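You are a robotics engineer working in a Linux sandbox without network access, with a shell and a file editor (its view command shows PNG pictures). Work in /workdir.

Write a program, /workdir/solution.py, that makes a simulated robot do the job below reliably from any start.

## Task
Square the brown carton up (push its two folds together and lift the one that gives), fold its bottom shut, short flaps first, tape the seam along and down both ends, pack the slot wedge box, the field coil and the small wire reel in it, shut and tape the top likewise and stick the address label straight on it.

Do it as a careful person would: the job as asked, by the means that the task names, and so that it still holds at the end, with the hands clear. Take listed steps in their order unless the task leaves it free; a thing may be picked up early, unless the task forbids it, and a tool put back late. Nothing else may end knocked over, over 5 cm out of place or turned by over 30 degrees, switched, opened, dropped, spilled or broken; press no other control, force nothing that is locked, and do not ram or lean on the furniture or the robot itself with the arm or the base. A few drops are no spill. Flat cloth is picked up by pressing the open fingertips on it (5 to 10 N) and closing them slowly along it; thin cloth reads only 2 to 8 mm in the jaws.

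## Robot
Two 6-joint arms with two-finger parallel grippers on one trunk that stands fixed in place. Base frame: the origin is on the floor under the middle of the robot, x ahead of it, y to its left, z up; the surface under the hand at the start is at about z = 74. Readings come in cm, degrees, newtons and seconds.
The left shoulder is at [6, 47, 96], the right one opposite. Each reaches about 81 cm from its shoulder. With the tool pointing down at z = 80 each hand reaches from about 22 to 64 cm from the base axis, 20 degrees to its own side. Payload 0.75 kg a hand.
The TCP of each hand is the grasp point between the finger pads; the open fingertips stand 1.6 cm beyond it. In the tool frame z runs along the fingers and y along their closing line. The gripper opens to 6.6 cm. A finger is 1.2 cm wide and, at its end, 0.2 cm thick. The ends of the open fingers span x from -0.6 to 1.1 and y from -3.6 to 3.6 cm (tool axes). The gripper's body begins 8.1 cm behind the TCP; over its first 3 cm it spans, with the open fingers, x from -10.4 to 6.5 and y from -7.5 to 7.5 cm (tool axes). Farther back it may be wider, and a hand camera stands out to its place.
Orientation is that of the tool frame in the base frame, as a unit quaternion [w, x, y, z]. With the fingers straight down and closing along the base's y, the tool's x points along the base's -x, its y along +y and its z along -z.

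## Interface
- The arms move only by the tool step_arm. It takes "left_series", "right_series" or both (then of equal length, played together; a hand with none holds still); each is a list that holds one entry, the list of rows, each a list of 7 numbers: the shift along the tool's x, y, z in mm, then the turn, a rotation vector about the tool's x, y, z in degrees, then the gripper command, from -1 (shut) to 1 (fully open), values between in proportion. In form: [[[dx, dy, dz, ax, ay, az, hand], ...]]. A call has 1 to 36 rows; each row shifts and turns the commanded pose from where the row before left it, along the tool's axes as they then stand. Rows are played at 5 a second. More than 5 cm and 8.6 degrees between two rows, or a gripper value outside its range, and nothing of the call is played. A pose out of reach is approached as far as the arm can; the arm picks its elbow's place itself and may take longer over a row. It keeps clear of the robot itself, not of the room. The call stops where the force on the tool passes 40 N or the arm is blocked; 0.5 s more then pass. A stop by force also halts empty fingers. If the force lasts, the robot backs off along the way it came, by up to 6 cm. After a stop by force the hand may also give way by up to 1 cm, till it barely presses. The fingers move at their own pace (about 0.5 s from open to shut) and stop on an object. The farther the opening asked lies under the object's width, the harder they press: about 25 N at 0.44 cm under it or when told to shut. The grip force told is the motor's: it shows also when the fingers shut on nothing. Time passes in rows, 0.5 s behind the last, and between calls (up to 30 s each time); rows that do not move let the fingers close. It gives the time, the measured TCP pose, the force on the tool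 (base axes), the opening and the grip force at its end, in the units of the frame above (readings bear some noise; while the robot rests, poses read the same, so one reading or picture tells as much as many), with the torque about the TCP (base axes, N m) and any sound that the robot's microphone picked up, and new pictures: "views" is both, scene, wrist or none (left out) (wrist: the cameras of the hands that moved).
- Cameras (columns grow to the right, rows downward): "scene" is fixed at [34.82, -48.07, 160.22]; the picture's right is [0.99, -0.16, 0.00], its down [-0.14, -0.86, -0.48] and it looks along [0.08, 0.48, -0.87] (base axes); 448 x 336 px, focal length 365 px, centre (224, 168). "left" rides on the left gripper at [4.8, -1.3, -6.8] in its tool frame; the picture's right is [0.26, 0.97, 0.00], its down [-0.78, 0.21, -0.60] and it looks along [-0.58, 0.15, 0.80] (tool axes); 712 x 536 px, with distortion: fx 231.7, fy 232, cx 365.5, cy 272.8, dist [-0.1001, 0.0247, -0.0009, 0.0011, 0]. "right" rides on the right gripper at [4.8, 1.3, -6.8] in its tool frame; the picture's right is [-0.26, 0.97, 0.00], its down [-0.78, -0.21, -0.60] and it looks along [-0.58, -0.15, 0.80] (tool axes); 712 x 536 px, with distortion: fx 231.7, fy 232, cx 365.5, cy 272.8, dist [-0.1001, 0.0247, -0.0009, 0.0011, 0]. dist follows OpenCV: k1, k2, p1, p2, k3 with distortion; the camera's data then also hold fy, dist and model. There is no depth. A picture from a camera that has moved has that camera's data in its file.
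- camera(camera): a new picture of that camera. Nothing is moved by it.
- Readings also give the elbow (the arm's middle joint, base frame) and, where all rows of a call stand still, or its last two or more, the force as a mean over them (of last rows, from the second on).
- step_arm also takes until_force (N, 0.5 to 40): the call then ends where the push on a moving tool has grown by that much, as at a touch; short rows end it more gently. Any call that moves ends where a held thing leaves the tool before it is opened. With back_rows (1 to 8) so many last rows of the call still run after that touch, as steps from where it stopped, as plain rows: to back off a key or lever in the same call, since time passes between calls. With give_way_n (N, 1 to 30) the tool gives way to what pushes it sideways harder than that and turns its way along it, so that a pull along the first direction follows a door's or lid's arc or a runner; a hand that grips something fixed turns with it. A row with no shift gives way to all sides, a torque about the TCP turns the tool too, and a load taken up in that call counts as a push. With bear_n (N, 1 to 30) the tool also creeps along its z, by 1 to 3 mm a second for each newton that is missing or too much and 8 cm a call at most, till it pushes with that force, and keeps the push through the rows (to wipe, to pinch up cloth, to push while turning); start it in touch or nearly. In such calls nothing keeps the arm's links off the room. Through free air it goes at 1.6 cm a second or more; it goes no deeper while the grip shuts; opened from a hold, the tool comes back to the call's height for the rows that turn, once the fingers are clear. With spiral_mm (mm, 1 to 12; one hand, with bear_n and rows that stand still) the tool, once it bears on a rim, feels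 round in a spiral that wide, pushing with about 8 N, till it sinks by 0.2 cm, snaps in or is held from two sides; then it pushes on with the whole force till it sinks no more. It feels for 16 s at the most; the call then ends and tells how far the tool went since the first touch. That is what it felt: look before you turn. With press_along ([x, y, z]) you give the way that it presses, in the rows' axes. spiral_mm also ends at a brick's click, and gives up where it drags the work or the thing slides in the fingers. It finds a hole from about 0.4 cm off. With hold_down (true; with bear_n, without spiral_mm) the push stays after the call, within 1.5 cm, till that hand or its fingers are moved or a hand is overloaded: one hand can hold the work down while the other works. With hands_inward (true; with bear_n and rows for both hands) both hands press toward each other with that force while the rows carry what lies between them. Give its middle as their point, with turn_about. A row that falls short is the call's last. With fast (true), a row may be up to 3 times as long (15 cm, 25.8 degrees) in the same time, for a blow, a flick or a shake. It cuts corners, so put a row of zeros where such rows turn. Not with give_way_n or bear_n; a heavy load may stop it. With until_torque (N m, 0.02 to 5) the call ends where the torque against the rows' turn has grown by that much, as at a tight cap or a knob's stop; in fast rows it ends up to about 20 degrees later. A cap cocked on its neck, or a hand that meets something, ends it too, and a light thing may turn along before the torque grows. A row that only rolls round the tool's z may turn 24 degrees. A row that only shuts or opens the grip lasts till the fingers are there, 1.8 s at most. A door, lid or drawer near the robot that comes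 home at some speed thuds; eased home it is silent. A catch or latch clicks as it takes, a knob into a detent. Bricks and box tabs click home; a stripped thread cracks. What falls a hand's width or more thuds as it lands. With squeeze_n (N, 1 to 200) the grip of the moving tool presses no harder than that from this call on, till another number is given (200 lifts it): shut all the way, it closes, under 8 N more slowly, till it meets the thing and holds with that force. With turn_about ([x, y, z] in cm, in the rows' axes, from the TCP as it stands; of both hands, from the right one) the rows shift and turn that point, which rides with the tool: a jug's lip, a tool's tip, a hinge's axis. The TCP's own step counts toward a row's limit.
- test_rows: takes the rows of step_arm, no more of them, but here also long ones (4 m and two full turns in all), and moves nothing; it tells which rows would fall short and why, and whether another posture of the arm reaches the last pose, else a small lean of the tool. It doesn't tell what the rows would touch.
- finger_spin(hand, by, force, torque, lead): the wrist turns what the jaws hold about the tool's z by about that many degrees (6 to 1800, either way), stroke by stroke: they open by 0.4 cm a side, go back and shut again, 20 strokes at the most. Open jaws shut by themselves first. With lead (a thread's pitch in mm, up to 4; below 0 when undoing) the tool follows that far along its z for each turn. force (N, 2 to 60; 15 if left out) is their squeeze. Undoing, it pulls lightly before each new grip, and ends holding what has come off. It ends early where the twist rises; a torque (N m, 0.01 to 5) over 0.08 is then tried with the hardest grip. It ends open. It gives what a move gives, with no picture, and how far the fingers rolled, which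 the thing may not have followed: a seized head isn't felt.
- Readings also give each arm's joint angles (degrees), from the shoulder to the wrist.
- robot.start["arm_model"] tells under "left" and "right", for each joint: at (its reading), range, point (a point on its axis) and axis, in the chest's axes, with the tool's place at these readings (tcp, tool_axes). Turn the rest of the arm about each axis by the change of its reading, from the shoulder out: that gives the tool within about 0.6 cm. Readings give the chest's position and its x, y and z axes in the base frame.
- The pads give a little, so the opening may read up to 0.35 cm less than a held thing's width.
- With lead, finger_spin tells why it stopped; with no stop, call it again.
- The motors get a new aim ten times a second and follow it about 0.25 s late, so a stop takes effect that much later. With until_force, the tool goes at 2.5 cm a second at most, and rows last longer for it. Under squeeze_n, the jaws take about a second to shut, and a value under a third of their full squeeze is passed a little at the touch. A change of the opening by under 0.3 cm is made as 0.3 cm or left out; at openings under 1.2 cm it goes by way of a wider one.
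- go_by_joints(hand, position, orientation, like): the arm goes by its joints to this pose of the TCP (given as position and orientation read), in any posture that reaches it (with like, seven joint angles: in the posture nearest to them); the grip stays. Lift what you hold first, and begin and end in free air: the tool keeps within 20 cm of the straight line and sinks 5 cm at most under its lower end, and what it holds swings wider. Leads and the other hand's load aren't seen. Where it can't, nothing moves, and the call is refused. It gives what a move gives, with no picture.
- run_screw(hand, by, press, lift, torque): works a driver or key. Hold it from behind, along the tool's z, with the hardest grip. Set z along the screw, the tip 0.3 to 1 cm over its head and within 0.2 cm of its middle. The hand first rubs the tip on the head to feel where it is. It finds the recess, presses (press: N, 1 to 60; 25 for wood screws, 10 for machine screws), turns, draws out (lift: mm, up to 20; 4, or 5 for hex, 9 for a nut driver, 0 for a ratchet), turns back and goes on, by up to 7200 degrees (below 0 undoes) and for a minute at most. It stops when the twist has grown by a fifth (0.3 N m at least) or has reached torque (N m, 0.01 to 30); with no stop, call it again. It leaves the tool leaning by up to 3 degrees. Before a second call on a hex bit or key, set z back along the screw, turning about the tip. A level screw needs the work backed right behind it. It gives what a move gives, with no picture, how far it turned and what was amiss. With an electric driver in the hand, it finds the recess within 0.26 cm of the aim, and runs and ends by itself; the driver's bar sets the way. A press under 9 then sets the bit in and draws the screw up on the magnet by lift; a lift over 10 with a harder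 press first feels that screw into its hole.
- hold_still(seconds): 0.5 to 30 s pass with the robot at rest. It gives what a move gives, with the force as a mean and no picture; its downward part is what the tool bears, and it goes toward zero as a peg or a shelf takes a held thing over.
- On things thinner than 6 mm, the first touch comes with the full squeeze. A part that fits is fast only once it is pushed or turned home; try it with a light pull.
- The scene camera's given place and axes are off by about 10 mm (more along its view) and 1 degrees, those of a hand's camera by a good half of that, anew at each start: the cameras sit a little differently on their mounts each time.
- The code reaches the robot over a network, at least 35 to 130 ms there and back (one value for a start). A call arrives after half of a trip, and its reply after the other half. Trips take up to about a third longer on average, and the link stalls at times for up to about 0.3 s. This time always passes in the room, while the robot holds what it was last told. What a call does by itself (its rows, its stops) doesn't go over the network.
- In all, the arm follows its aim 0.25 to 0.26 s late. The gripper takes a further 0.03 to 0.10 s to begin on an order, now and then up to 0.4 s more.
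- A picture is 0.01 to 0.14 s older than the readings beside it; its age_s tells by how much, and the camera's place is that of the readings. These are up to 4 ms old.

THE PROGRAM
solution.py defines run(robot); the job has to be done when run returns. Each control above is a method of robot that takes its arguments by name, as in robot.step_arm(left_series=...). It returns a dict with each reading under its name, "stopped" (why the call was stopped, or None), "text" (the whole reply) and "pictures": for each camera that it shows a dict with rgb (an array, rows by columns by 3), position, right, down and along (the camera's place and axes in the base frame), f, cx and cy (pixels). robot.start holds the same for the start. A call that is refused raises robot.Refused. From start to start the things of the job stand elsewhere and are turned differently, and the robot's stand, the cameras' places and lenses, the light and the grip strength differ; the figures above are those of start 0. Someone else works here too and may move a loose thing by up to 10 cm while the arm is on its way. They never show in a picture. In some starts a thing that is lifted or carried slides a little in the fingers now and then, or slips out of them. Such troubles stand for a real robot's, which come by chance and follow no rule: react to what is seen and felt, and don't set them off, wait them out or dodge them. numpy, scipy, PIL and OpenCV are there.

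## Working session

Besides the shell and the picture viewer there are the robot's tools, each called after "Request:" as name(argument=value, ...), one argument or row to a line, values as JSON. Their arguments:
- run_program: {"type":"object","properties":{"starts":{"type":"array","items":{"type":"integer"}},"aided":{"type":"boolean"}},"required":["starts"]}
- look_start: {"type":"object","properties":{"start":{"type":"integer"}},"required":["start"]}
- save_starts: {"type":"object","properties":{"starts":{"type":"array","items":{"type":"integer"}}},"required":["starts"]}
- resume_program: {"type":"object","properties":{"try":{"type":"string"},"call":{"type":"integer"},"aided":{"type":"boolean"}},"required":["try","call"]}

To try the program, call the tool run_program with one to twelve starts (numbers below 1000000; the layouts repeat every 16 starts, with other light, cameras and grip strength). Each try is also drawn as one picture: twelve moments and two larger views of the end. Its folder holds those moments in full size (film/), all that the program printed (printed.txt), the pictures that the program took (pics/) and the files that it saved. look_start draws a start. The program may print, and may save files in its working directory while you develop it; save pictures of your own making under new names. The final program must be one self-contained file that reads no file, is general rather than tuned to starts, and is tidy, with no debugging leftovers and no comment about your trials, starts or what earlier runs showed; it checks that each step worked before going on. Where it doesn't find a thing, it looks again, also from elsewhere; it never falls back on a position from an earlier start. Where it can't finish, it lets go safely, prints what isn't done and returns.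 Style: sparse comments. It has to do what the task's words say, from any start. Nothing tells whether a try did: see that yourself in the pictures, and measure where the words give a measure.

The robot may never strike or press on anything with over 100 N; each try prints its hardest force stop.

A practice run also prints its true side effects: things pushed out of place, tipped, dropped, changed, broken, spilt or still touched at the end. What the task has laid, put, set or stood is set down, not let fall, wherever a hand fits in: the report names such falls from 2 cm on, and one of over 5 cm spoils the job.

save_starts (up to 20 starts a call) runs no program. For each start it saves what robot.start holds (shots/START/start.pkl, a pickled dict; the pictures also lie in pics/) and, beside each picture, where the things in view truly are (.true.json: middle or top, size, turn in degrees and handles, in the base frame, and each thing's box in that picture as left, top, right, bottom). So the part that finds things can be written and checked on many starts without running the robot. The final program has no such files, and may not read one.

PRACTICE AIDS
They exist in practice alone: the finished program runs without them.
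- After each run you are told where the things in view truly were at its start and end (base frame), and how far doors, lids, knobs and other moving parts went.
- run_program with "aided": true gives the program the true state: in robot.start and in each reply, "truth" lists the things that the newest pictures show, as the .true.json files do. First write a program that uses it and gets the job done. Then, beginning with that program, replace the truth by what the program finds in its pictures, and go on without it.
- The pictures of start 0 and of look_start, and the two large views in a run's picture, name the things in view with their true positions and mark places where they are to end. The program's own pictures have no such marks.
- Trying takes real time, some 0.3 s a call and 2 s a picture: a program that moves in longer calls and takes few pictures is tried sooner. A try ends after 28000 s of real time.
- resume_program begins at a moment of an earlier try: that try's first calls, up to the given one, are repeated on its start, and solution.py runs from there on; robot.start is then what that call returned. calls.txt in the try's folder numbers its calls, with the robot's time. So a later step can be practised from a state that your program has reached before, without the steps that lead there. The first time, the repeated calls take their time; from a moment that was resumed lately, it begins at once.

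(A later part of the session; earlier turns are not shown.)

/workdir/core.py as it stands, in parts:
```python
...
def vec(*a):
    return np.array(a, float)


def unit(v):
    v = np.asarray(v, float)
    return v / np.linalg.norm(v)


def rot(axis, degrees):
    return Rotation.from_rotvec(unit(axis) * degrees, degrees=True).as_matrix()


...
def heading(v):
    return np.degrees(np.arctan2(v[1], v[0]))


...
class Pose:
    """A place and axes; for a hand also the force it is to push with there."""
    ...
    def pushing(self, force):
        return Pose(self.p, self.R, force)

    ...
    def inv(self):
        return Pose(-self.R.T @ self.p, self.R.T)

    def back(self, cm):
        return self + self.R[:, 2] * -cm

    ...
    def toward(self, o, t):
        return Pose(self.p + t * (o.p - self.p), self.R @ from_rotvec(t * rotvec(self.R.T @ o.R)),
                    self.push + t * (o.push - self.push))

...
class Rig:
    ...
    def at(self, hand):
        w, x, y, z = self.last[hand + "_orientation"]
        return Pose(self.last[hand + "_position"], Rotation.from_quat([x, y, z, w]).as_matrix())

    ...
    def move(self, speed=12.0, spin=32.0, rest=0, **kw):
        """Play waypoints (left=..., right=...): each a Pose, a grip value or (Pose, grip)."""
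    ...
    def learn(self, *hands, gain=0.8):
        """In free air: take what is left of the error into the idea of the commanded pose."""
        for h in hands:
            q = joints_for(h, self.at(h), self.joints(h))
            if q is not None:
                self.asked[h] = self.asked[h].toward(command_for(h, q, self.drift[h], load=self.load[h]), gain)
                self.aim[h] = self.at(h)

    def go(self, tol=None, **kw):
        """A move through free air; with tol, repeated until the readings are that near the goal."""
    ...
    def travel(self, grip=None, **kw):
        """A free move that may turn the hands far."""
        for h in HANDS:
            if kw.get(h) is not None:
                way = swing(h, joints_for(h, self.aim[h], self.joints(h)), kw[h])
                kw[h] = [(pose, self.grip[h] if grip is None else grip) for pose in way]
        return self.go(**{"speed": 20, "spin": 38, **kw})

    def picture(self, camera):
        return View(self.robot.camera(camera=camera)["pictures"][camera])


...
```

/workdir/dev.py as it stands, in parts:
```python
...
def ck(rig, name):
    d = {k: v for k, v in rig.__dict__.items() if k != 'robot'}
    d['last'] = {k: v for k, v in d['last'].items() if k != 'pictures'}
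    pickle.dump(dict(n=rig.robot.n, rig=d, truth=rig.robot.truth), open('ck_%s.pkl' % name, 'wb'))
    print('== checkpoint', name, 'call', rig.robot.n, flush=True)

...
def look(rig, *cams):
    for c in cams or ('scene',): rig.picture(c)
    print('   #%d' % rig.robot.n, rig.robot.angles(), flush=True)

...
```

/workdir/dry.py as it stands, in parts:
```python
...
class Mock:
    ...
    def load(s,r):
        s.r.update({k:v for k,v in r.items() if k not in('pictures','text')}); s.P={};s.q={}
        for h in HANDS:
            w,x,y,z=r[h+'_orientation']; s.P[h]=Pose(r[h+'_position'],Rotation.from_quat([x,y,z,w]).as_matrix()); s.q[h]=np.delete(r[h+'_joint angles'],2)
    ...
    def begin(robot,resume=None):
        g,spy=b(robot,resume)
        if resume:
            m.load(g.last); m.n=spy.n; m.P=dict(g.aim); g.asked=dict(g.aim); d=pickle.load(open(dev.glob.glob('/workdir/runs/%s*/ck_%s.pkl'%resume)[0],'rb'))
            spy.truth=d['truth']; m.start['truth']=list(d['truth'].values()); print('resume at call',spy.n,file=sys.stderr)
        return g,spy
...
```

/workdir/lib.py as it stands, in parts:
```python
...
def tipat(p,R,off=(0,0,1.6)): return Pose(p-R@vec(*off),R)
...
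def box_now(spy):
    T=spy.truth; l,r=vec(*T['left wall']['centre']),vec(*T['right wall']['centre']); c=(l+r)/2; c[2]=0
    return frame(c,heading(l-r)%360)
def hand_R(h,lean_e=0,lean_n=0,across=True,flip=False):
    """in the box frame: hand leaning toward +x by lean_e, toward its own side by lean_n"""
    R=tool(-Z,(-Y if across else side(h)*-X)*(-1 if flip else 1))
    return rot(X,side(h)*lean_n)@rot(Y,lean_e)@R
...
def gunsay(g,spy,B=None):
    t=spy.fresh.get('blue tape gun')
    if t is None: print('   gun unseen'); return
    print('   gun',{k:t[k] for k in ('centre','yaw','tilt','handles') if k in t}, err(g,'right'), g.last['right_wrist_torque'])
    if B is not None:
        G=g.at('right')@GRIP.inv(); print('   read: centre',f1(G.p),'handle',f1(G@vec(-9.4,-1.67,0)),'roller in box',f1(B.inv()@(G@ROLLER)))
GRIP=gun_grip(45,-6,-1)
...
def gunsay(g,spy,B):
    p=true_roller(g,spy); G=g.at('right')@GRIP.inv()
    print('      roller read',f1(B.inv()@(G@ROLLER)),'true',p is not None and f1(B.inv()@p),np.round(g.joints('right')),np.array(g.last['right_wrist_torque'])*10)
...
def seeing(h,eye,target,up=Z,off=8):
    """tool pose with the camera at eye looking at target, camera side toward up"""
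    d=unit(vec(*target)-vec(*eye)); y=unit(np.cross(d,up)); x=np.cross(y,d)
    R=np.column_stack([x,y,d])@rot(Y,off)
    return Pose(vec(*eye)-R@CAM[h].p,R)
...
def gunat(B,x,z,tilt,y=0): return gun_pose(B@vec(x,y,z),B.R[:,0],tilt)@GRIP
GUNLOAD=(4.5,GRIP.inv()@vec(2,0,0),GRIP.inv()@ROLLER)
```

```bash
cd /workdir && for f in e040 e041 e043 e045 e046 e050; do echo "#### $f"; cat $f.py; done
```

```text
#### e040
from lib import *
def run(robot):
    g,spy=begin(robot,('021','b')); top=91.9
    B=box_now(spy); print(B.p,heading(B.R[:,0]))
    def pin(B,z): return {h:B@Pose((side(h)*4,-side(h)*7.4,z),hand_R(h,side(h)*15,0)) for h in HANDS}
    g.go(**{h:Pose((*g.aim[h].p[:2],max(g.aim[h].p[2],103)),g.aim[h].R) for h in HANDS})
    g.travel(grip=.2,**pin(B,103.5)); g.go(tol=.3,**pin(B,97.8),speed=7)
    g.move(left=-1.,right=-1.,rest=3)
    T=frame((35.5,-4,0),147)
    g.move(speed=8,spin=20,**both(pin(B,98.8),*[pin(B.toward(T,t),98.8) for t in (.33,.66,1)],pin(T,97.8)))
    g.move(left=.2,right=.2,rest=2); g.go(**pin(T,104)); look(g)
    ck(g,'a')
    B=T if DRY else box_now(spy); print(B.p,heading(B.R[:,0]))
    def S(e,z,w=6.6,lean=0,F=0):
        return {h:((B@tipat(vec(side(h)*(e+w/2),0,top+z),hand_R(h,0,lean,across=False,flip=h=='left'))).pushing(B.R@vec(-side(h)*F,0,-F)),grip_for(w)) for h in HANDS}
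    def SA(a,r=4.9):
        t=np.radians(a); return S(10.15-r*np.sin(t)+.9*np.cos(t),-.4+r*np.cos(t)+.3*np.sin(t),lean=8*max(0,1-a/60),F=1.5*min(1,a/20))
    g.travel(grip=1.,**{h:p[0] for h,p in S(12.6,8.5,lean=14).items()})
    g.go(tol=.3,**S(12.6,4.5,lean=8))
    for a in (20,45,70,95):
        g.move(speed=7,**both(SA(a-12),SA(a))); look(g)
    g.move(speed=6,**S(5.3,-3.6)); look(g)
    for w,e in ((4,7.2),(2.3,8.6),(1.0,9.7)): g.move(speed=4,**S(e,-3.6,w),rest=1)
    look(g)
    g.move(**S(5.3,-3.4),rest=1); g.go(**S(5.5,8.5)); look(g)
    ck(g,'b')
    B=T if DRY else box_now(spy); print(B.p,heading(B.R[:,0]))
    def W(z): return B@tipat(vec(0,-2.2,top+z),hand_R('left',5+1.5*max(z,0),8+max(z,0),across=False,flip=True))
    h='right'
    g.travel(right=arc(B,h,top,0,out=2.5)+5*Z)
    g.travel(left=W(9))
    g.go(right=arc(B,h,top,0,out=2.5),left=W(4),tol=.4)
    g.move(left=W(-2.2),speed=6); look(g)
    for a in (20,45,70,97):
        g.move(speed=7,right=[arc(B,h,top,a-12),arc(B,h,top,a)]); look(g); print('     ',f1(B.R.T@g.lag('left')),f1(B.R.T@g.lag('right')))
    h='left'
    g.go(left=W(9)); look(g); g.go(left=arc(B,h,top,0,out=2.5,lean=30)+5*Z); g.go(left=arc(B,h,top,0,out=2.5,lean=30))
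    for a in (20,45,70,92):
        g.move(speed=7,left=[arc(B,h,top,a-12,lean=30),arc(B,h,top,a,lean=30)]); look(g); print('     ',f1(B.R.T@g.lag('left')),f1(B.R.T@g.lag('right')))
    g.go(speed=8,**{h:[arc(B,h,top,70,out=.5),arc(B,h,top,45,out=2.5).pushing(0*Z)] for h in HANDS}); look(g)
    g.go(**{h:g.aim[h]+vec(0,side(h)*5,4) for h in HANDS}); look(g)
    ck(g,'c')
#### e041
from lib import *
def run(robot):
    g,spy=begin(robot,('040','b')); top=91.9
    B=box_now(spy); print(B.p,heading(B.R[:,0]))
    def A(a,**k): return {h:arc(B,h,top,a,lean=32,**k) for h in HANDS}
    g.travel(**{h:p+5*Z for h,p in A(0,out=2.5).items()})
    g.go(tol=.3,**A(0,out=2.))
    for a in (20,45,70,97):
        g.move(speed=7,**both(A(a-12),A(a))); look(g); print('     ',f1(B.R.T@g.lag('left')),f1(B.R.T@g.lag('right')))
    g.go(speed=8,**both(A(70,out=.5),{h:p.pushing(0*Z) for h,p in A(45,out=2.5).items()})); look(g)
    g.go(**{h:g.aim[h]+vec(0,side(h)*5,4) for h in HANDS}); look(g)
    ck(g,'a')
    B=box_now(spy); print(B.p,heading(B.R[:,0]))
    P=Pose((56.9,-39.2,76.9),rot(Z,92))@GRIP
    g.travel(right=P.back(8)+4*Z,grip=.5); g.go(right=P.back(3),tol=.3); look(g,'right'); g.go(right=P,speed=5,tol=.3); look(g,'right')
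    g.move(right=-1.,rest=3); g.load['right']=(4.5,GRIP.inv()@vec(2,0,0))
    g.move(right=P+8*Z,speed=6); g.go(right=P+20*Z); look(g,'scene'); gunsay(g,spy,B)
    ck(g,'b')
    g.travel(right=gunat(B,-18,top+4,0),speed=14); look(g,'scene','left'); gunsay(g,spy,B)
    ck(g,'c')
#### e043
from lib import *
def run(robot):
    g,spy=begin(robot,('042','a')); top=91.9; g.load['right']=GUNLOAD
    B=box_now(spy); print(B.p,heading(B.R[:,0]))
    def G(x,z,t,fx=0,fz=0): return gunat(B,x,top+z,t,-.3).pushing(B.R@vec(fx,0,-fz))
    def step(*P,cam='left',**k):
        g.move(right=list(P),speed=5,**k); look(g,cam); gunsay(g,spy,B)
    g.go(right=[G(-15,0,0),G(-14,-5.5,0)],tol=.4)
    step(G(-11.7,-5.5,0),G(-11.7,-5.5,0,7),G(-11.7,0,0,7))
    step(G(-11.5,2,0,4),G(-10.6,2.8,0,2))
    step(G(-9.5,1.4,0,0,7))
    step(G(-4,1.2,5,0,8))
    g.go(left=[g.aim['left'].pushing(0*Z),g.aim['left'].back(5).pushing(0*Z)]); look(g)
    def H(z,F=0,n=-4.8): return (B@tipat(vec(-2,n,top+z),hand_R('left',0,35,across=False,flip=True))).pushing(-F*Z)
    g.go(left=g.aim['left']+B.R@vec(0,-12,0))
    g.travel(left=H(4,n=-11))
    step(G(3,1.2,20,0,8))
    step(G(10,1.2,45,0,8))
    g.go(left=H(3)); g.move(left=[H(0.3,3),H(0,14)],speed=6); look(g,'scene')
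    ck(g,'a')
    step(G(12.3,1,50,0,3),G(12.5,-.6,50,-3,0))
    step(G(11.7,-1.5,50,-7))
    step(G(11.7,-6,50,-7),cam='scene')
    ck(g,'b')
    for t in (40,33,27,20): step(G(11.7+max(0,33-t)*.04,-6,t,-7),cam='scene')
    step(G(15,-5,25),cam='scene')
    step(G(15,5,20),cam='scene'); look(g,'left')
#### e045
from lib import *
def run(robot):
    g,spy=begin(robot,('042','a')); top=91.9; g.load['right']=GUNLOAD
    B=box_now(spy); print(B.p,heading(B.R[:,0]))
    def G(x,z,t,fx=0,fz=0): return gunat(B,x,top+z,t,-.3).pushing(B.R@vec(fx,0,-fz))
    def step(*P,cam='left',bear=None,**k):
        if bear is not None:
            R=g.aim['right'].toward(P[-1],.5).R; k.update(bear_n=float(np.linalg.norm(bear)),press_along=[float(v) for v in R.T@B.R@unit(bear)])
        g.move(right=list(P),speed=5,**k); look(g,cam); gunsay(g,spy,B)
    g.go(right=[G(-15,0,0),G(-14,-5.5,0)],tol=.4)
    step(G(-11.7,-5.5,0),G(-11.7,-5.5,0,7),G(-11.7,0,0,7))
    step(G(-11.5,2,0,4),G(-10.3,3,0,2),G(-8,2.8,0,1),G(-7.5,1.2,0,1,7))
    step(G(-4,1.2,5,0,7),bear=(0,0,-6))
    g.go(left=[g.aim['left'].pushing(0*Z),g.aim['left'].back(5).pushing(0*Z)])
    def H(z,F=0,n=-4.8): return (B@tipat(vec(-2,n,top+z),hand_R('left',0,35,across=False,flip=True))).pushing(-F*Z)
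    g.go(left=g.aim['left']+B.R@vec(0,-12,0))
    g.travel(left=H(4,n=-9))
    ck(g,'a')
    for x,t in ((-1,15),(2,25),(5,35),(8,45)): step(G(x,1.2,t,0,7),bear=(0,0,-6))
    ck(g,'b')
#### e046
from lib import *
def run(robot):
    g,spy=begin(robot,('045','a')); top=91.9; g.load['right']=GUNLOAD
    B=box_now(spy); print(B.p,heading(B.R[:,0]))
    def G(x,z,t,fx=0,fz=0): return gunat(B,x,top+z,t,0).pushing(B.R@vec(fx,0,-fz))
    def step(*P,cam='left',bear=None,**k):
        if bear is not None:
            R=g.aim['right'].toward(P[-1],.5).R; k.update(bear_n=float(np.linalg.norm(bear)),press_along=[float(v) for v in R.T@B.R@unit(bear)])
        g.move(right=list(P),speed=5,**k); g.picture(cam); gunsay(g,spy,B)
    def H(z,F=0,n=-4.8): return (B@tipat(vec(-1,n,top+z),hand_R('left',0,35,across=False,flip=True))).pushing(-F*Z)
    step(G(6,1.2,42,0,7),bear=(0,0,-2))
    g.go(left=H(3)); g.move(left=[H(0.3,3),H(0,14)],speed=6)
    ck(g,'a')
    for x in (8,9.5,11,12.5): step(G(x,1.2,45,0,7),bear=(0,0,-1))
    g.learn('right',gain=1)
    x,_,z=B.inv()@(g.at('right')@GUNLOAD[2])-top*Z
    step(G(x-1,z,48,-4),bear=(-2,0,0),rest=4)
    step(G(x-1,-7.5,48,-4),bear=(-2,0,0))
    ck(g,'b')
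    for t in (40,33,26,20): step(G(x-1,-7.5,t,-4))
    step(G(x+5,-6,25))
    step(G(x+5,5,20),cam='scene'); look(g,'left')
    ck(g,'c')
#### e050
from lib import *
def run(robot):
    g,spy=begin(robot,('046','a')); top=91.9; g.load['right']=GUNLOAD
    B=box_now(spy); print(B.p,heading(B.R[:,0]))
    def G(x,z,t,fx=0,fz=0): return gunat(B,x,top+z,t,0).pushing(B.R@vec(fx,0,-fz))
    def tau(t): return np.dot(g.last['right_wrist_torque'],B.R[:,1])+.2+.25*np.sin(np.radians(t))
    def wallF(t): return -tau(t)/(.2*np.cos(np.radians(t))+.034*np.sin(np.radians(t)))
    def read(): return B.inv()@(g.at('right')@GUNLOAD[2])-top*Z
    def step(*P,cam='left',bear=None,t=45,**k):
        if bear is not None:
            R=g.aim['right'].toward(P[-1],.5).R; k.update(bear_n=float(np.linalg.norm(bear)),press_along=[float(v) for v in R.T@B.R@unit(bear)])
        g.move(right=list(P),speed=5,**k); g.picture(cam); gunsay(g,spy,B); print('      F',np.round(wallF(t),1))
    def H(z,F=0,n=-4.8): return (B@tipat(vec(-1,n,top+z),hand_R('left',0,35,across=False,flip=True))).pushing(-F*Z)
    step(G(10,1.2,45,0,7),bear=(0,0,-2))
    z0=read()[2]+tau(45)-1.2; print('z0',z0)
    step(G(13.5,1.2,48,0,7))
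    g.learn('right',gain=1)
    x=read()[0]-2.8
    g.go(right=G(x+2.8,z0-.3,56))
    step(G(x,z0-.3,56,-8),t=56)
    for z in (-1.8,-3.2,-4.6): step(G(x,z0+z,56,-8),t=56)
    ck(g,'b')
    for t in (46,38,31,24): step(G(x,z0-4.6,t,-8),t=t)
    step(G(x+3,z0-4,35))
    g.go(right=[G(x+3,8,20),G(-5,12,0)+vec(0,-12,0)])
    ck(g,'c')
    g.go(left=[H(0),H(5,n=-9)]); g.travel(left=seeing('left',B@vec(21,-7,top+9),B@vec(10.5,0,top-1)))
    look(g,'left','scene')
```

```bash
cd /workdir && for f in e058 e059 e060 e061; do echo "#### $f"; cat $f.py; done; cat mont.py; cat pr.sh; nproc; free -g; ls runs | tr '\n' ' '
```

```text
#### e058
from lib import *
import lib
def clamp(*a):
    return {h:Pose(p.p,p.R@rot(Z,side(h)*90),p.push) for h,p in (('left',lib.clamp(*a,incl=56)['left']),('right',lib.clamp(*a,incl=50)['right']))}
def run(robot):
    g,spy=begin(robot,('051','a')); top=91.9
    B=box_now(spy); c=B@vec(0,3.2,86.5); yaw=heading(B.R[:,0])-90
    def say():
        g.picture('scene'); print('   ',[(k[:5],t['centre']) for k,t in spy.fresh.items() if 'wall' in k],spy.angles())
    L=-45
    g.go(left=g.aim['left']+B.R@vec(14,0,2))
    g.travel(grip=-1.,**{h:p+7*Z for h,p in clamp(c,yaw,L,5).items()}); g.go(tol=.3,**clamp(c,yaw,L,3))
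    g.move(speed=3,**clamp(c,yaw,L,.9,8),rest=1); say()
    T=vec(44,1,0)
    def at(t,up=1.2):
        a=np.radians(90*t); p=c+t*(T-c); p[2]=74+up+10.6*np.sin(a)+12.5*np.cos(a)
        return clamp(p,yaw*(1-t**1.5),L+90*t,.9-.7*t,8+3*t)
    g.move(speed=8,spin=20,**at(0)); say()
    for t in (.25,.5,.75,1):
        g.move(speed=8,spin=20,**both(at(t-.125),at(t))); say()
    g.move(speed=5,**at(1,-.3)); say()
    T[2]=84.6
    g.move(speed=5,**clamp(T,0,L+90,2.5)); g.go(**{h:p+9*Z for h,p in clamp(T,0,L+90,5).items()}); say()
    ck(g,'c')
#### e059
from lib import *
def run(robot):
    g,spy=begin(robot,('058','c')); top=84.4
    B=box_now(spy); c=vec(*B.p[:2],81.8); yaw=heading(B.R[:,0])-90
    def say():
        g.picture('scene'); print('   ',[(k[:5],t['centre']) for k,t in spy.fresh.items() if 'wall' in k][:2],spy.angles())
    def P(c,yaw,roll,d=1.3): return pinch2(c,yaw,roll,d,half=10.6)
    g.go(**{h:g.aim[h]+8*Z for h in HANDS})
    g.travel(grip=.4,**{h:p+10*Z for h,p in P(c,yaw,0,-3).items()}); g.go(tol=.3,**P(c,yaw,0,-3)); g.go(speed=6,**P(c,yaw,0)); g.move(left=-1.,right=-1.,rest=3); say()
    T=vec(36.5,0,79.3)
    def at(t,up=1.5):
        a=np.radians(90*t); p=c+t*(T-c); p[2]=74+up+7.8*np.cos(a)+5.3*np.sin(a); return P(p,yaw*(1-t),90*t)
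    g.move(speed=8,spin=25,**both(at(0),*[at(t) for t in (.2,.4,.6,.8,1)],at(1,0))); say()
    g.move(left=.4,right=.4,rest=2); g.go(**{h:g.aim[h].turned(Y,-20)+6*Z for h in HANDS}); say()
    ck(g,'a')
    B=frame((*T[:2],0),90) if DRY else box_now(spy); print(B.p,heading(B.R[:,0]))
    def pin(B,z,n=7.65): return {h:B@Pose((side(h)*4,-side(h)*n,top+z),hand_R(h,side(h)*15,0)) for h in HANDS}
    g.travel(grip=.2,**pin(B,11.5)); g.go(tol=.3,**pin(B,5.9),speed=7)
    g.move(left=-1.,right=-1.,rest=3)
    T=frame((35.5,-4,0),147)
    g.move(speed=8,spin=20,**both(pin(B,6.9),*[pin(B.toward(T,t),6.9) for t in (.33,.66,1)],pin(T,5.9)))
    say(); ck(g,'b')
    def out(a,w=3.,r=4.5):
        t=np.radians(a); return {h:(p,grip_for(w)) for h,p in pin(T,r*np.cos(t)+1.55,7.5+r*np.sin(t)+w/2).items()}
    g.move(**{h:grip_for(3.) for h in HANDS},rest=1)
    g.move(speed=6,**both(*[out(a,3+3.6*a/75) for a in (0,15,30,45,60,75)])); say()
    g.move(speed=6,**both(*[out(a,6.6) for a in (55,35,20)])); g.go(**{h:g.aim[h]+8*Z for h in HANDS}); say()
    ck(g,'c')
#### e060
from lib import *
def run(robot):
    g,spy=begin(robot,('059','b')); top=84.4
    g.move(left=.2,right=.2,rest=2); g.go(**{h:g.aim[h]+7*Z for h in HANDS}); look(g)
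    B=box_now(spy); B=frame(B.p,heading(B.R[:,0])); print(B.p,heading(B.R[:,0]))
    def S(e,z,w=6.6,lean=0,F=0):
        return {h:((B@tipat(vec(side(h)*(e+w/2),0,top+z),hand_R(h,0,lean,across=False,flip=h=='left'))).pushing(B.R@vec(-side(h)*F,0,-F)),grip_for(w)) for h in HANDS}
    def SA(a,r=4.9):
        t=np.radians(a); return S(10.15-r*np.sin(t)+.9*np.cos(t),-.4+r*np.cos(t)+.3*np.sin(t),lean=8*max(0,1-a/60),F=1.5*min(1,a/20))
    g.travel(grip=1.,**{h:p[0] for h,p in S(13,10,lean=14).items()})
    g.go(tol=.3,**S(13,4.5,lean=8))
    for a in (20,45,70,95):
        g.move(speed=7,**both(SA(a-12),SA(a))); look(g)
    g.move(speed=6,**S(5.3,-3.6)); look(g)
    for w,e in ((4,7.2),(2.3,8.6),(1.0,9.7)): g.move(speed=4,**S(e,-3.6,w),rest=1)
    look(g)
    g.move(**S(5.3,-3.4),rest=1); g.go(**S(5.5,8.5)); look(g)
    ck(g,'b')
    B=box_now(spy); print(B.p,heading(B.R[:,0]))
    def A(a,**k): return {h:arc(B,h,top,a,lean=32,**k) for h in HANDS}
    g.travel(**{h:p+5*Z for h,p in A(0,out=2.5).items()})
    g.go(tol=.3,**A(0,out=2.))
    for a in (20,45,70,97):
        g.move(speed=7,**both(A(a-12),A(a))); look(g); print('     ',f1(B.R.T@g.lag('left')),f1(B.R.T@g.lag('right')))
    g.go(speed=8,**both(A(70,out=.5),{h:p.pushing(0*Z) for h,p in A(45,out=2.5).items()})); look(g)
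    g.go(**{h:g.aim[h]+vec(0,side(h)*5,4) for h in HANDS}); look(g)
    ck(g,'c')
#### e061
from lib import *
def run(robot):
    g,spy=begin(robot,('058','c')); top=84.4
    def say():
        g.picture('scene'); print('   ',spy.angles(),[(k[:5],t['centre'],t['tilt']) for k,t in spy.fresh.items() if k[:2] in('sl','fi','sm')])
    B=box_now(spy); c=vec(*B.p[:2],81.8); yaw=heading(B.R[:,0])-90
    def P(c,yaw,roll,d=1.3): return pinch2(c,yaw,roll,d,half=10.6,beta=32)
    g.go(**{h:g.aim[h]+8*Z for h in HANDS})
    g.travel(grip=.4,**{h:p+10*Z for h,p in P(c,yaw,0,-2.5).items()}); g.go(tol=.3,**P(c,yaw,0,-2.5)); g.go(speed=6,**P(c,yaw,0)); g.move(left=-1.,right=-1.,rest=3); say()
    T=vec(34,2,79.3)
    def at(t,up=1.5):
        a=np.radians(90*t); p=c+t*(T-c); p[2]=74+up+7.8*np.cos(a)+5.3*np.sin(a); return P(p,yaw+t*(4-yaw),90*t)
    g.move(speed=8,spin=25,**both(at(0),*[at(t) for t in (.2,.4,.6,.8,1)],at(1,0))); say()
    g.move(left=.4,right=.4,rest=2); g.go(**{h:g.aim[h].turned(Y,-20)+6*Z for h in HANDS}); say()
    ck(g,'u'); B=frame((34,2,0),94) if DRY else box_now(spy); print(B.p,heading(B.R[:,0]))
    def S(n,z,F=0): return {h:(B@tipat(vec(side(h)*4,-side(h)*n,top+z),hand_R(h,side(h)*15,0))).pushing(B.R@vec(0,-side(h)*F,0)) for h in HANDS}
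    g.travel(grip=-1.,**S(3.5,10)); g.go(tol=.4,**S(3.5,4.5)); g.move(speed=6,**both(S(7,4.5),S(10.6,4,3))); say()
    g.go(**both(S(6,4.8),S(6,11))); g.travel(right=Pose((35,-22,100),DOWN)); say()
    ck(g,'a')
    if not DRY: B=box_now(spy)
    print(B.p,heading(B.R[:,0]))
    T=dict(spy.truth); print([T[k] for k in ('slot wedge box','field coil','small wire reel')])
    for name,e,s,off,turn in (('slot wedge box',3.2,1,1.5,0),('field coil',-3,1,0,0),('small wire reel',-3,-1,0,0)):
        t=T[name]; c=vec(*t['centre']); hgt=t['size'][2]; cam=rot(Z,t['yaw']+180+turn)@X
        R=pointing(rot(np.cross(Z,cam),25)@-Z,cam)
        P=tipat(c-off*cam+Z*(hgt/2-1.8),R)
        g.travel(left=P+16*Z,grip=1.); g.go(left=P+4*Z,tol=.4); look(g,'left'); g.go(left=P,speed=6); g.move(left=-1.,rest=3); g.go(left=P+20*Z); w=g.width('left')
        Rb=rot(Y,-12*np.sign(e))@rot(X,-25*s)@tool(-Z,s*X)
        Q=B@tipat(vec(e,-3*s,74.8+hgt-1.8+.5),Rb)
        g.travel(left=Q+18*Z); g.go(left=Q+17*Z,tol=.4); look(g,'left')
        g.move(left=Q+7*Z,speed=8); say(); g.move(left=Q,speed=6); say(); look(g,'left')
        g.move(left=grip_for(w+1.2),rest=2); g.go(left=Q+18*Z); say()
    ck(g,'b')
import sys,glob,pickle
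from PIL import Image, ImageDraw
# usage: mont.py run cols scale [call numbers | a-b]  -> tmp/a.png (wrist pictures are turned upright)
run=glob.glob('/workdir/runs/%03d_*'%int(sys.argv[1]))[0]; cols,sc=int(sys.argv[2]),float(sys.argv[3]); ims=[]
fs=sorted(glob.glob(run+'/p[0-9]*.pkl'),key=lambda f:int(f.split('/')[-1][1:].split('_')[0]))
num=lambda f:int(f.split('/')[-1][1:].split('_')[0])
sel=[]
for a in sys.argv[4:]:
    if a.isalpha(): sel=[f for f in (sel or fs) if a in f.split('/')[-1]]; continue
    lo,hi=(a.split('-')*2)[:2] if '-' in a else (a,a)
    sel+=[f for f in fs if int(lo)<=num(f)<=int(hi)]
for f in sel or fs:
    im=Image.fromarray(pickle.load(open(f,'rb'))['pic']['rgb'])
    if 'scene' not in f: im=im.rotate(180)
    im=im.resize((int(712*sc),int(536*sc)),Image.LANCZOS)
    ImageDraw.Draw(im).text((3,3),f.split('/')[-1][1:-4],fill=(255,255,0),font_size=16); ims.append(im)
w=max(i.width for i in ims);h=max(i.height for i in ims)
G=Image.new('RGB',(w*cols,h*((len(ims)+cols-1)//cols)))
for k,i in enumerate(ims): G.paste(i,(w*(k%cols),h*(k//cols)))
G.save('/workdir/tmp/a.png')
#!/bin/bash
grep -v "^#.*camera" runs/0$1_*/printed.txt | cut -c1-260 | sed 's/baw=[0-9.]* //; s/[a-z][a-z]tf=[-0-9.]* //g; s/riw=[0-9.]* //' | sed -n "${2:-1},${3:-30}p"
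2
               total        used        free      shared  buff/cache   available
Mem:               3           0           3           0           0           3
Swap:              0           0           0
002_start11 003_start0 004_start10 005_start10 006_start10 007_start10 008_start10 009_start8 010_start1 010_start3 010_start8 011_start8 012_start8 013_start8 014_start8 015_start8 016_start8 017_start8 018_start8 019_start8 020_start8 021_start8 022_start8 023_start8 024_start8 025_start8 026_start8 027_start8 028_start8 029_start8 030_start8 031_start8 032_start8 033_start8 034_start8 035_start8 036_start8 037_start8 038_start8 039_start8 040_start8 041_start8 042_start8 043_start8 044_start8 045_start8 046_start8 047_start8 048_start8 049_start8 050_start8 051_start8 052_start8 053_start8 054_start8 055_start8 056_start8 057_start8 058_start8 059_start8 060_start8 061_start8 
```

```bash
cd /workdir && ls runs/015_start8 runs/021_start8 | head -80; for r in 15 16 17 19 21; do echo == $r; ./pr.sh $r 1 45; done
```

```text
runs/015_start8:
calls.txt
ck_a.pkl
ck_b.pkl
film
film.png
p005_scene.pkl
p009_scene.pkl
p011_scene.pkl
p013_scene.pkl
p015_scene.pkl
p017_scene.pkl
p019_scene.pkl
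p021_scene.pkl
p022_left.pkl
p023_right.pkl
pics
printed.txt
solution.py

runs/021_start8:
calls.txt
ck_a.pkl
ck_b.pkl
film
film.png
p068_scene.pkl
p069_left.pkl
p070_right.pkl
p073_scene.pkl
p075_scene.pkl
p077_scene.pkl
p079_scene.pkl
p081_scene.pkl
p083_scene.pkl
p084_left.pkl
p085_right.pkl
pics
printed.txt
solution.py
== 15
#1 mv t=2.2 | L[43.3 12.4 80.4] F[-8 8 3] w0.0 | R[45.5 -12.6 80.7] F[-1 -1 4] w0.0
#2 mv t=3.9 | L[43.8 12.5 76.5] F[-2 0 12] w0.0 | R[45.5 -12.6 76.9] F[-0 1 22] w0.0
#3 mv t=6.7 | L[33.3 13.6 76.5] F[8 -8 2] w0.0 | R[33.6 -11.8 77.0] F[10 8 7] w0.0
#4 mv t=7.6 | L[32.8 13.3 80.2] F[0 0 -8] w0.0 | R[32.3 -11.7 80.0] F[-0 -1 -7] w0.0
   #5 lew=2 | carton [35.4 7.4 74.2] yaw -91 tilt 0
#6 mv t=9.9 | L[35.5 20.5 76.6] F[-4 2 4] w0.0 | R[35.0 -19.8 76.8] F[-0 0 4] w0.0
#7 mv t=11.3 | L[36.0 20.2 75.8] F[-7 9 21] w0.0 | R[34.9 -19.7 75.8] F[-10 -10 20] w0.0
#8 mv t=12.7 | L[36.0 19.4 75.8] F[-8 13 10] w0.0 | R[35.1 -18.9 76.0] F[-10 -14 8] w0.0
   #9 lew=2 | carton [35.6 7.5 74.2] yaw -91 tilt 0
== checkpoint a call 9
-- 6 0
#10 mv t=13.9 | L[36.0 19.4 75.8] F[-11 19 18] w0.0 | R[35.1 -18.9 76.0] F[-5 -16 8] w0.0
   #11 lew=2 | carton [35.6 7.5 74.2] yaw -91 tilt 0
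-- 6 0.6
#12 mv t=14.9 | L[36.0 19.4 75.8] F[-8 17 18] w0.0 | R[35.2 -18.9 76.2] F[2 -9 -11] w0.0
   #13 lew=2 | carton [35.6 7.6 74.3] yaw -91 tilt 0
-- 6 1.5
#14 mv t=16.1 | L[36.0 19.4 75.8] F[-7 16 17] w0.0 | R[35.1 -18.8 77.1] F[0 -10 -10] w0.0
   #15 lew=2.2 | carton [35.6 7.6 74.5] yaw -91 tilt 1
-- 12 1.5
#16 mv t=17.5 | L[36.0 19.4 75.8] F[-6 24 18] w0.0 | R[35.1 -18.8 77.1] F[2 -14 -7] w0.0
   #17 lew=6.2 | carton [35.6 7.6 74.2] yaw -91 tilt 0
-- 18 1.5
#18 mv t=18.7 | L[36.0 19.4 75.8] F[-6 27 16] w0.0 | R[35.1 -18.8 77.2] F[-2 -24 -7] w0.0
   #19 lew=6.3 | carton [35.6 7.6 74.2] yaw -91 tilt 0
-- 24 1.5
#20 mv t=20.0 | L[36.1 19.4 75.8] F[4 -1 2] w0.0 | R[35.2 -18.8 77.2] F[-0 0 -1] w0.0 stopped in row 3 (left hand): the force on the tool passed its limit at 40 N (the readings are from after the stop); the commanded pose is now the mea
   #21 lew=5.4 | carton [35.7 7.5 74.3] yaw -91 tilt 0
== checkpoint b call 21
   #23 lew=5.4 | carton [35.7 7.5 74.3] yaw -91 tilt 0
== 16
#10 mv t=15.1 | L[36.0 19.4 75.8] F[-9 22 17] w0.0 | R[35.1 -18.5 78.7] F[-1 -12 -9] w0.0
   #11 lew=12.2 | carton [35.6 7.6 74.2] yaw -91 tilt 0
#12 mv t=16.1 | L[36.1 19.4 75.8] F[-8 19 21] w0.0 | R[35.4 -18.2 80.1] F[-0 -11 -9] w0.0
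   #13 lew=17.9 | carton [35.7 7.5 74.2] yaw -90 tilt 0
#14 mv t=17.6 | L[36.1 19.4 75.8] F[-6 12 17] w0.0 | R[35.8 -16.5 83.9] F[0 -10 -5] w0.0
   #15 lew=33.8 | carton [35.9 7.4 74.2] yaw -89 tilt 0
#16 mv t=19.0 | L[36.5 20.1 75.5] F[6 4 10] w0.0 | R[35.9 -13.7 87.1] F[-4 -9 -0] w0.0
   #17 lew=50.1 | carton [36.0 7.5 74.2] yaw -89 tilt 0
#18 mv t=20.8 | L[36.3 20.1 75.5] F[2 4 12] w0.0 | R[36.1 -8.9 90.0] F[-7 -13 6] w0.0
   #19 lew=72 | carton [35.9 7.5 74.2] yaw -88 tilt 0
#20 mv t=22.2 | L[36.3 20.1 75.5] F[3 5 12] w0.0 | R[35.7 -5.0 90.6] F[-7 -12 2] w0.0
   #21 lew=88.4 | carton [35.8 7.4 74.3] yaw -88 tilt 1
#22 mv t=23.3 | L[36.3 20.1 75.5] F[2 4 10] w0.0 | R[35.9 -3.5 90.6] F[-10 -18 2] w0.0
   #23 lew=95.5 | carton [36.0 7.1 74.3] yaw -88 tilt 1
== checkpoint a call 23
#24 mv t=25.3 | R[35.2 -6.9 90.0] F[11 13 -1] w0.0
   #25 lew=80.6 | carton [35.7 7.4 74.2] yaw -89 tilt 0
#26 mv t=27.9 | R[35.1 -12.7 90.3] F[10 10 -2] w0.0
   #27 lew=36.5 | carton [35.6 7.5 74.2] yaw -89 tilt 0
#28 hold_still t=33.5
   #31 lew=36.5 | carton [35.6 7.5 74.2] yaw -89 tilt 0
== 17
   #25 lew=95.6 | carton [36.0 7.1 74.3] yaw -87 tilt 1
#26 mv t=24.4 | R[36.1 -3.3 90.5] F[2 -3 19] w0.0
   #27 lew=97.7 | carton [36.1 6.8 74.3] yaw -87 tilt 1
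#28 mv t=27.6 | L[35.6 24.0 91.7] F[0 -1 -7] w0.0
   #29 lew=80.3 | carton [35.6 11.7 74.2] yaw -89 tilt 0
#30 mv t=29.0 | R[35.3 -0.3 88.9] F[-8 -13 1] w0.0
   #31 lew=91.6 | carton [35.6 11.7 74.2] yaw -89 tilt 0
#32 mv t=30.4 | R[35.3 2.2 88.2] F[-9 -15 0] w0.0
   #33 lew=101.9 | carton [35.5 11.6 74.2] yaw -90 tilt 0
#34 mv t=31.8 | R[35.3 4.4 87.1] F[-9 -16 1] w0.0
   #35 lew=114 | carton [35.4 11.6 74.2] yaw -90 tilt 0
#36 mv t=33.2 | R[35.3 6.5 85.6] F[-9 -16 3] w0.0
   #37 lew=127.5 | carton [35.4 11.6 74.3] yaw -90 tilt 1
== checkpoint a call 37
#38 mv t=35.4 | R[35.0 2.4 86.4] F[11 18 -3] w0.0
   #39 lew=104.7 | carton [35.3 11.7 74.2] yaw -91 tilt 0
#40 mv t=37.6 | R[35.2 -1.5 88.0] F[11 16 -3] w0.0
   #41 lew=86.5 | carton [35.3 11.8 74.2] yaw -91 tilt 0
#42 mv t=40.0 | R[35.7 -9.4 91.2] F[10 11 -3] w0.0
   #43 lew=67.6 | carton [35.3 11.8 74.2] yaw -91 tilt 0
#44 hold_still t=43.6
   #45 lew=67.6 | carton [35.3 11.8 74.2] yaw -91 tilt 0
== 19
#38 mv t=34.4 | L[39.5 27.1 91.7] F[-9 0 -0] w0.0
#39 mv t=35.8 | R[35.5 8.3 84.6] F[-12 -23 12] w0.0
   #40 frbf=1.3 lew=135.1 | carton [35.7 12.3 74.3] yaw -92 tilt 1
#41 mv t=37.0 | R[35.9 9.7 84.6] F[-11 -22 20] w0.0
   #42 frbf=1.3 lew=135.1 | carton [35.9 14.0 74.3] yaw -92 tilt 1
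#43 mv t=38.0 | R[36.0 10.9 84.6] F[-5 -13 25] w0.0
   #44 frbf=1.5 lew=135.1 | carton [36.0 15.2 74.3] yaw -92 tilt 1
#45 mv t=43.8 | R[35.0 -10.6 92.1] F[9 10 -3] w0.0
   #46 frbf=1.3 lew=95.3 | carton [35.7 15.3 74.2] yaw -93 tilt 0
== checkpoint a call 46
#47 mv t=46.8 | L[35.5 32.3 90.6] F[9 0 -4] w6.6 | R[35.4 -5.6 92.7] F[7 8 -2] w6.6
#48 mv t=48.8 | L[35.5 29.0 83.4] F[-6 5 4] w6.6 | R[35.5 1.7 83.6] F[-6 -10 4] w6.6
   #49 frbf=1.2 lew=90.5 ribf=1.5 | carton [34.4 14.9 74.2] yaw -89 tilt 0
#50 mv t=50.4 | L[35.2 26.9 83.6] F[-4 2 -1] w6.6 | R[35.7 3.3 83.4] F[-4 -8 4] w6.6
   #51 frbf=1.2 lew=48.2 ribf=1.4 | carton [34.0 16.4 78.5] yaw -92 tilt 25
#52 mv t=54.6 | L[35.6 10.8 91.8] F[-6 7 1] w6.6 | R[36.0 -10.9 91.7] F[9 7 -6] w6.6
   #53 frbf=1.2 lew=49.6 ribf=1.4 | carton [37.0 -0.8 83.4] yaw -102 tilt 45
#54 mv t=58.9 | L[37.2 11.1 91.0] F[-10 6 5] w6.6 | R[37.4 -11.1 90.8] F[-13 -7 4] w6.6
   #55 frbf=1.1 lew=56.6 ribf=1.4 | carton [35.1 0.0 80.1] yaw -97 tilt 35
#56 mv t=60.5 | L[37.3 11.0 87.3] F[-11 6 8] w6.6 | R[37.4 -11.0 86.8] F[-11 -8 6] w6.6
   #57 frbf=1.1 lew=54.7 ribf=1.4 | carton [35.2 0.4 79.9] yaw -97 tilt 33
#58 mv t=62.5 | L[37.7 15.8 86.5] F[12 -6 -9] w6.6 | R[37.9 -15.9 86.4] F[13 6 -8] w6.6
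   #59 frbf=1.1 lew=82.5 ribf=1.4 | carton [36.4 1.5 74.2] yaw -93 tilt 0
#60 mv t=64.9 | L[37.1 19.7 99.6] F[11 -3 -2] w6.6 | R[37.3 -19.9 99.6] F[12 3 -0] w6.6
   #63 frbf=1.1 lew=82.5 ribf=1.4 | 
== checkpoint b call 63
== 21
#64 mv t=70.5 | L[21.4 11.7 98.3] F[-0 -1 4] w4.3 | R[20.4 -8.6 98.3] F[1 2 4] w4.3
#65 mv t=72.1 | L[22.1 12.1 86.5] F[-0 -2 3] w4.3 | R[21.0 -8.9 86.4] F[-0 2 5] w4.3
#66 mv t=72.8 | L[22.0 11.7 86.4] F[1 8 2] w4.3
#67 mv t=73.6 | R[20.9 -8.9 86.3] F[1 -5 2] w4.3
   #70 frbf=1.1 lew=82.5 ribf=1.4 | carton [36.4 1.5 74.2] yaw -93 tilt 0
#71 mv t=75.3 | L[25.3 11.5 83.9] F[-1 7 4] w4.3 | R[24.2 -9.1 84.1] F[-1 2 5] w4.3 left hand out of reach, approached as far as the arm can: row 5 (row 5: the arm would meet the robot's body; short by 0.6 cm and 0.0 degrees) right hand out of reach, approache
#72 mv t=76.4 | L[25.5 11.5 83.9] F[-0 9 6] w0.2 | R[24.3 -9.2 84.0] F[0 -0 4] w0.0
   #73 frbf=1.1 lebf=2 lew=89 | carton [35.2 -2.3 74.3] yaw -99 tilt 1
== checkpoint a call 73
#74 mv t=79.3 | L[26.7 10.4 96.8] F[1 -1 -8] w0.2 | R[26.7 -10.3 96.6] F[2 2 -7] w0.0
   #75 frbf=1.1 lebf=-2.3 lew=93.3 | carton [31.9 0.0 81.3] yaw -92 tilt 29
#76 mv t=82.5 | L[35.3 10.4 100.4] F[-15 12 -6] w0.2 | R[35.1 -10.3 100.5] F[-17 -16 -6] w0.0
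   #77 frbf=1 lebf=-1.1 lew=75.7 ribf=-1.5 | carton [27.2 1.0 87.5] yaw -76 tilt 88
#78 mv t=84.0 | L[35.1 10.4 98.5] F[12 -9 14] w0.2 | R[34.9 -10.1 97.6] F[18 18 5] w0.0
   #79 frbf=1 lebf=3.3 lew=75.3 ribf=-16.5 | carton [27.0 0.6 86.6] yaw -76 tilt 90
#80 mv t=85.4 | L[35.3 10.3 98.3] F[5 -4 5] w3.4 | R[34.9 -10.1 97.6] F[9 11 3] w3.3
   #81 frbf=1 lebf=-4.6 lew=76.7 ribf=-11.3 | carton [27.1 -1.6 86.8] yaw -77 tilt 90
#82 mv t=87.2 | L[35.2 10.2 103.3] F[11 -14 4] w3.3 | R[35.0 -10.0 103.2] F[12 16 6] w3.3
   #85 frbf=1 lebf=-1.5 lew=79.7 ribf=-3.1 | carton [27.2 -1.7 86.6] yaw -79 tilt 90
== checkpoint b call 85
```

View /workdir/start0/pics/000_scene.png

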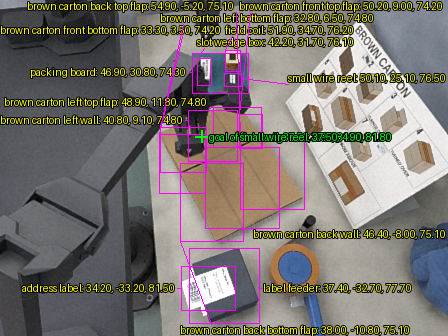

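```bash
cd /workdir && cat > exp.py <<'EOF'
from lib import *
def run(robot):
    g,spy=begin(robot,('060','c')); top=84.4
    B=box_now(spy); print(B.p,heading(B.R[:,0]))
    def Hd(z,F=0): return (B@tipat(vec(3,0,top+z),hand_R('left',35,0))).pushing(-F*Z)
    P=Pose((56.9,-39.2,76.9),rot(Z,92))@GRIP
    g.travel(right=P.back(8)+4*Z,grip=.5); g.go(right=P.back(3),tol=.3); g.go(right=P,speed=5,tol=.3)
    g.move(right=-1.,rest=3); g.load['right']=GUNLOAD
    g.move(right=P+8*Z,speed=6); g.go(right=P+20*Z)
    g.travel(left=Hd(9),grip=1.); g.move(left=[Hd(4,1),Hd(2,3),Hd(.5,8),Hd(0,14)],speed=6); look(g)
    g.travel(right=gunat(B,-18,top+4,0),speed=14); look(g,'scene','left'); gunsay(g,spy,B)
    ck(g,'a')
    def G(x,z,t,fx=0,fz=0): return gunat(B,x,top+z,t,0).pushing(B.R@vec(fx,0,-fz))
    def tau(t): return np.dot(g.last['right_wrist_torque'],B.R[:,1])+.2+.25*np.sin(np.radians(t))
    def read(): return B.inv()@(g.at('right')@GUNLOAD[2])-top*Z
    def step(*P,cam='left',bear=None,t=45,**k):
        if bear is not None:
            R=g.aim['right'].toward(P[-1],.5).R; k.update(bear_n=float(np.linalg.norm(bear)),press_along=[float(v) for v in R.T@B.R@unit(bear)])
        g.move(right=list(P),speed=5,**k); g.picture(cam); gunsay(g,spy,B)
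    def H(z,F=0,n=-4.8): return (B@tipat(vec(-1,n,top+z),hand_R('left',0,35,across=False,flip=True))).pushing(-F*Z)
    g.go(right=[G(-15,0,0),G(-14,-5.5,0)],tol=.4)
    step(G(-11.7,-5.5,0),G(-11.7,-5.5,0,7),G(-11.7,0,0,7))
    step(G(-11.5,2,0,4),G(-10.3,3,0,2),G(-8,2.8,0,1),G(-7.5,1.2,0,1,7))
    step(G(-4,1.2,5,0,7),bear=(0,0,-3))
    g.go(left=[g.aim['left'].pushing(0*Z),g.aim['left'].back(5).pushing(0*Z)])
    g.go(left=g.aim['left']+B.R@vec(0,-12,0))
    g.travel(left=H(4,n=-9))
    step(G(6,1.2,42,0,7),bear=(0,0,-2))
    g.go(left=H(3)); g.move(left=[H(0.3,3),H(0,14)],speed=6)
    step(G(10,1.2,45,0,7),bear=(0,0,-2))
    z0=read()[2]+tau(45)-1.2; print('z0',z0)
    step(G(13.5,1.2,48,0,7))
    g.learn('right',gain=1)
    x=read()[0]-2.8
    g.go(right=G(x+2.8,z0-.3,56))
    step(G(x,z0-.3,56,-8),G(x,z0-4.6,56,-8),cam='scene')
    step(G(x,z0-4.6,38,-8),G(x,z0-4.6,28,-8))
    step(G(x+3,z0-4,35))
    g.go(right=[G(x+3,8,20),G(-5,12,0)+vec(0,-12,0)])
    g.go(left=[H(0),H(5,n=-9)]); g.travel(left=seeing('left',B@vec(21,-7,top+9),B@vec(10.5,0,top-1)))
    look(g,'left','scene')
    g.travel(right=P+16*Z,speed=14); g.go(right=P+4*Z,tol=.3); g.move(right=P+.2*Z,speed=5); g.move(right=.5,rest=2); g.load['right']=None
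    g.go(right=[P.back(3),P.back(8)+8*Z]); look(g)
    ck(g,'b')
    t=spy.truth['address label']; print(t,spy.truth['label feeder'])
    c=vec(*t['centre'])
    g.travel(right=seeing('right',c+vec(-8,-10,7),c)); look(g,'right')
    g.travel(right=seeing('right',c+vec(-3,-3,12),c,up=X)); look(g,'right')
    ck(g,'c')
EOF
python3 dry.py 8
```

```text
dry ok: calls 319 rows 389resume at call 266
```

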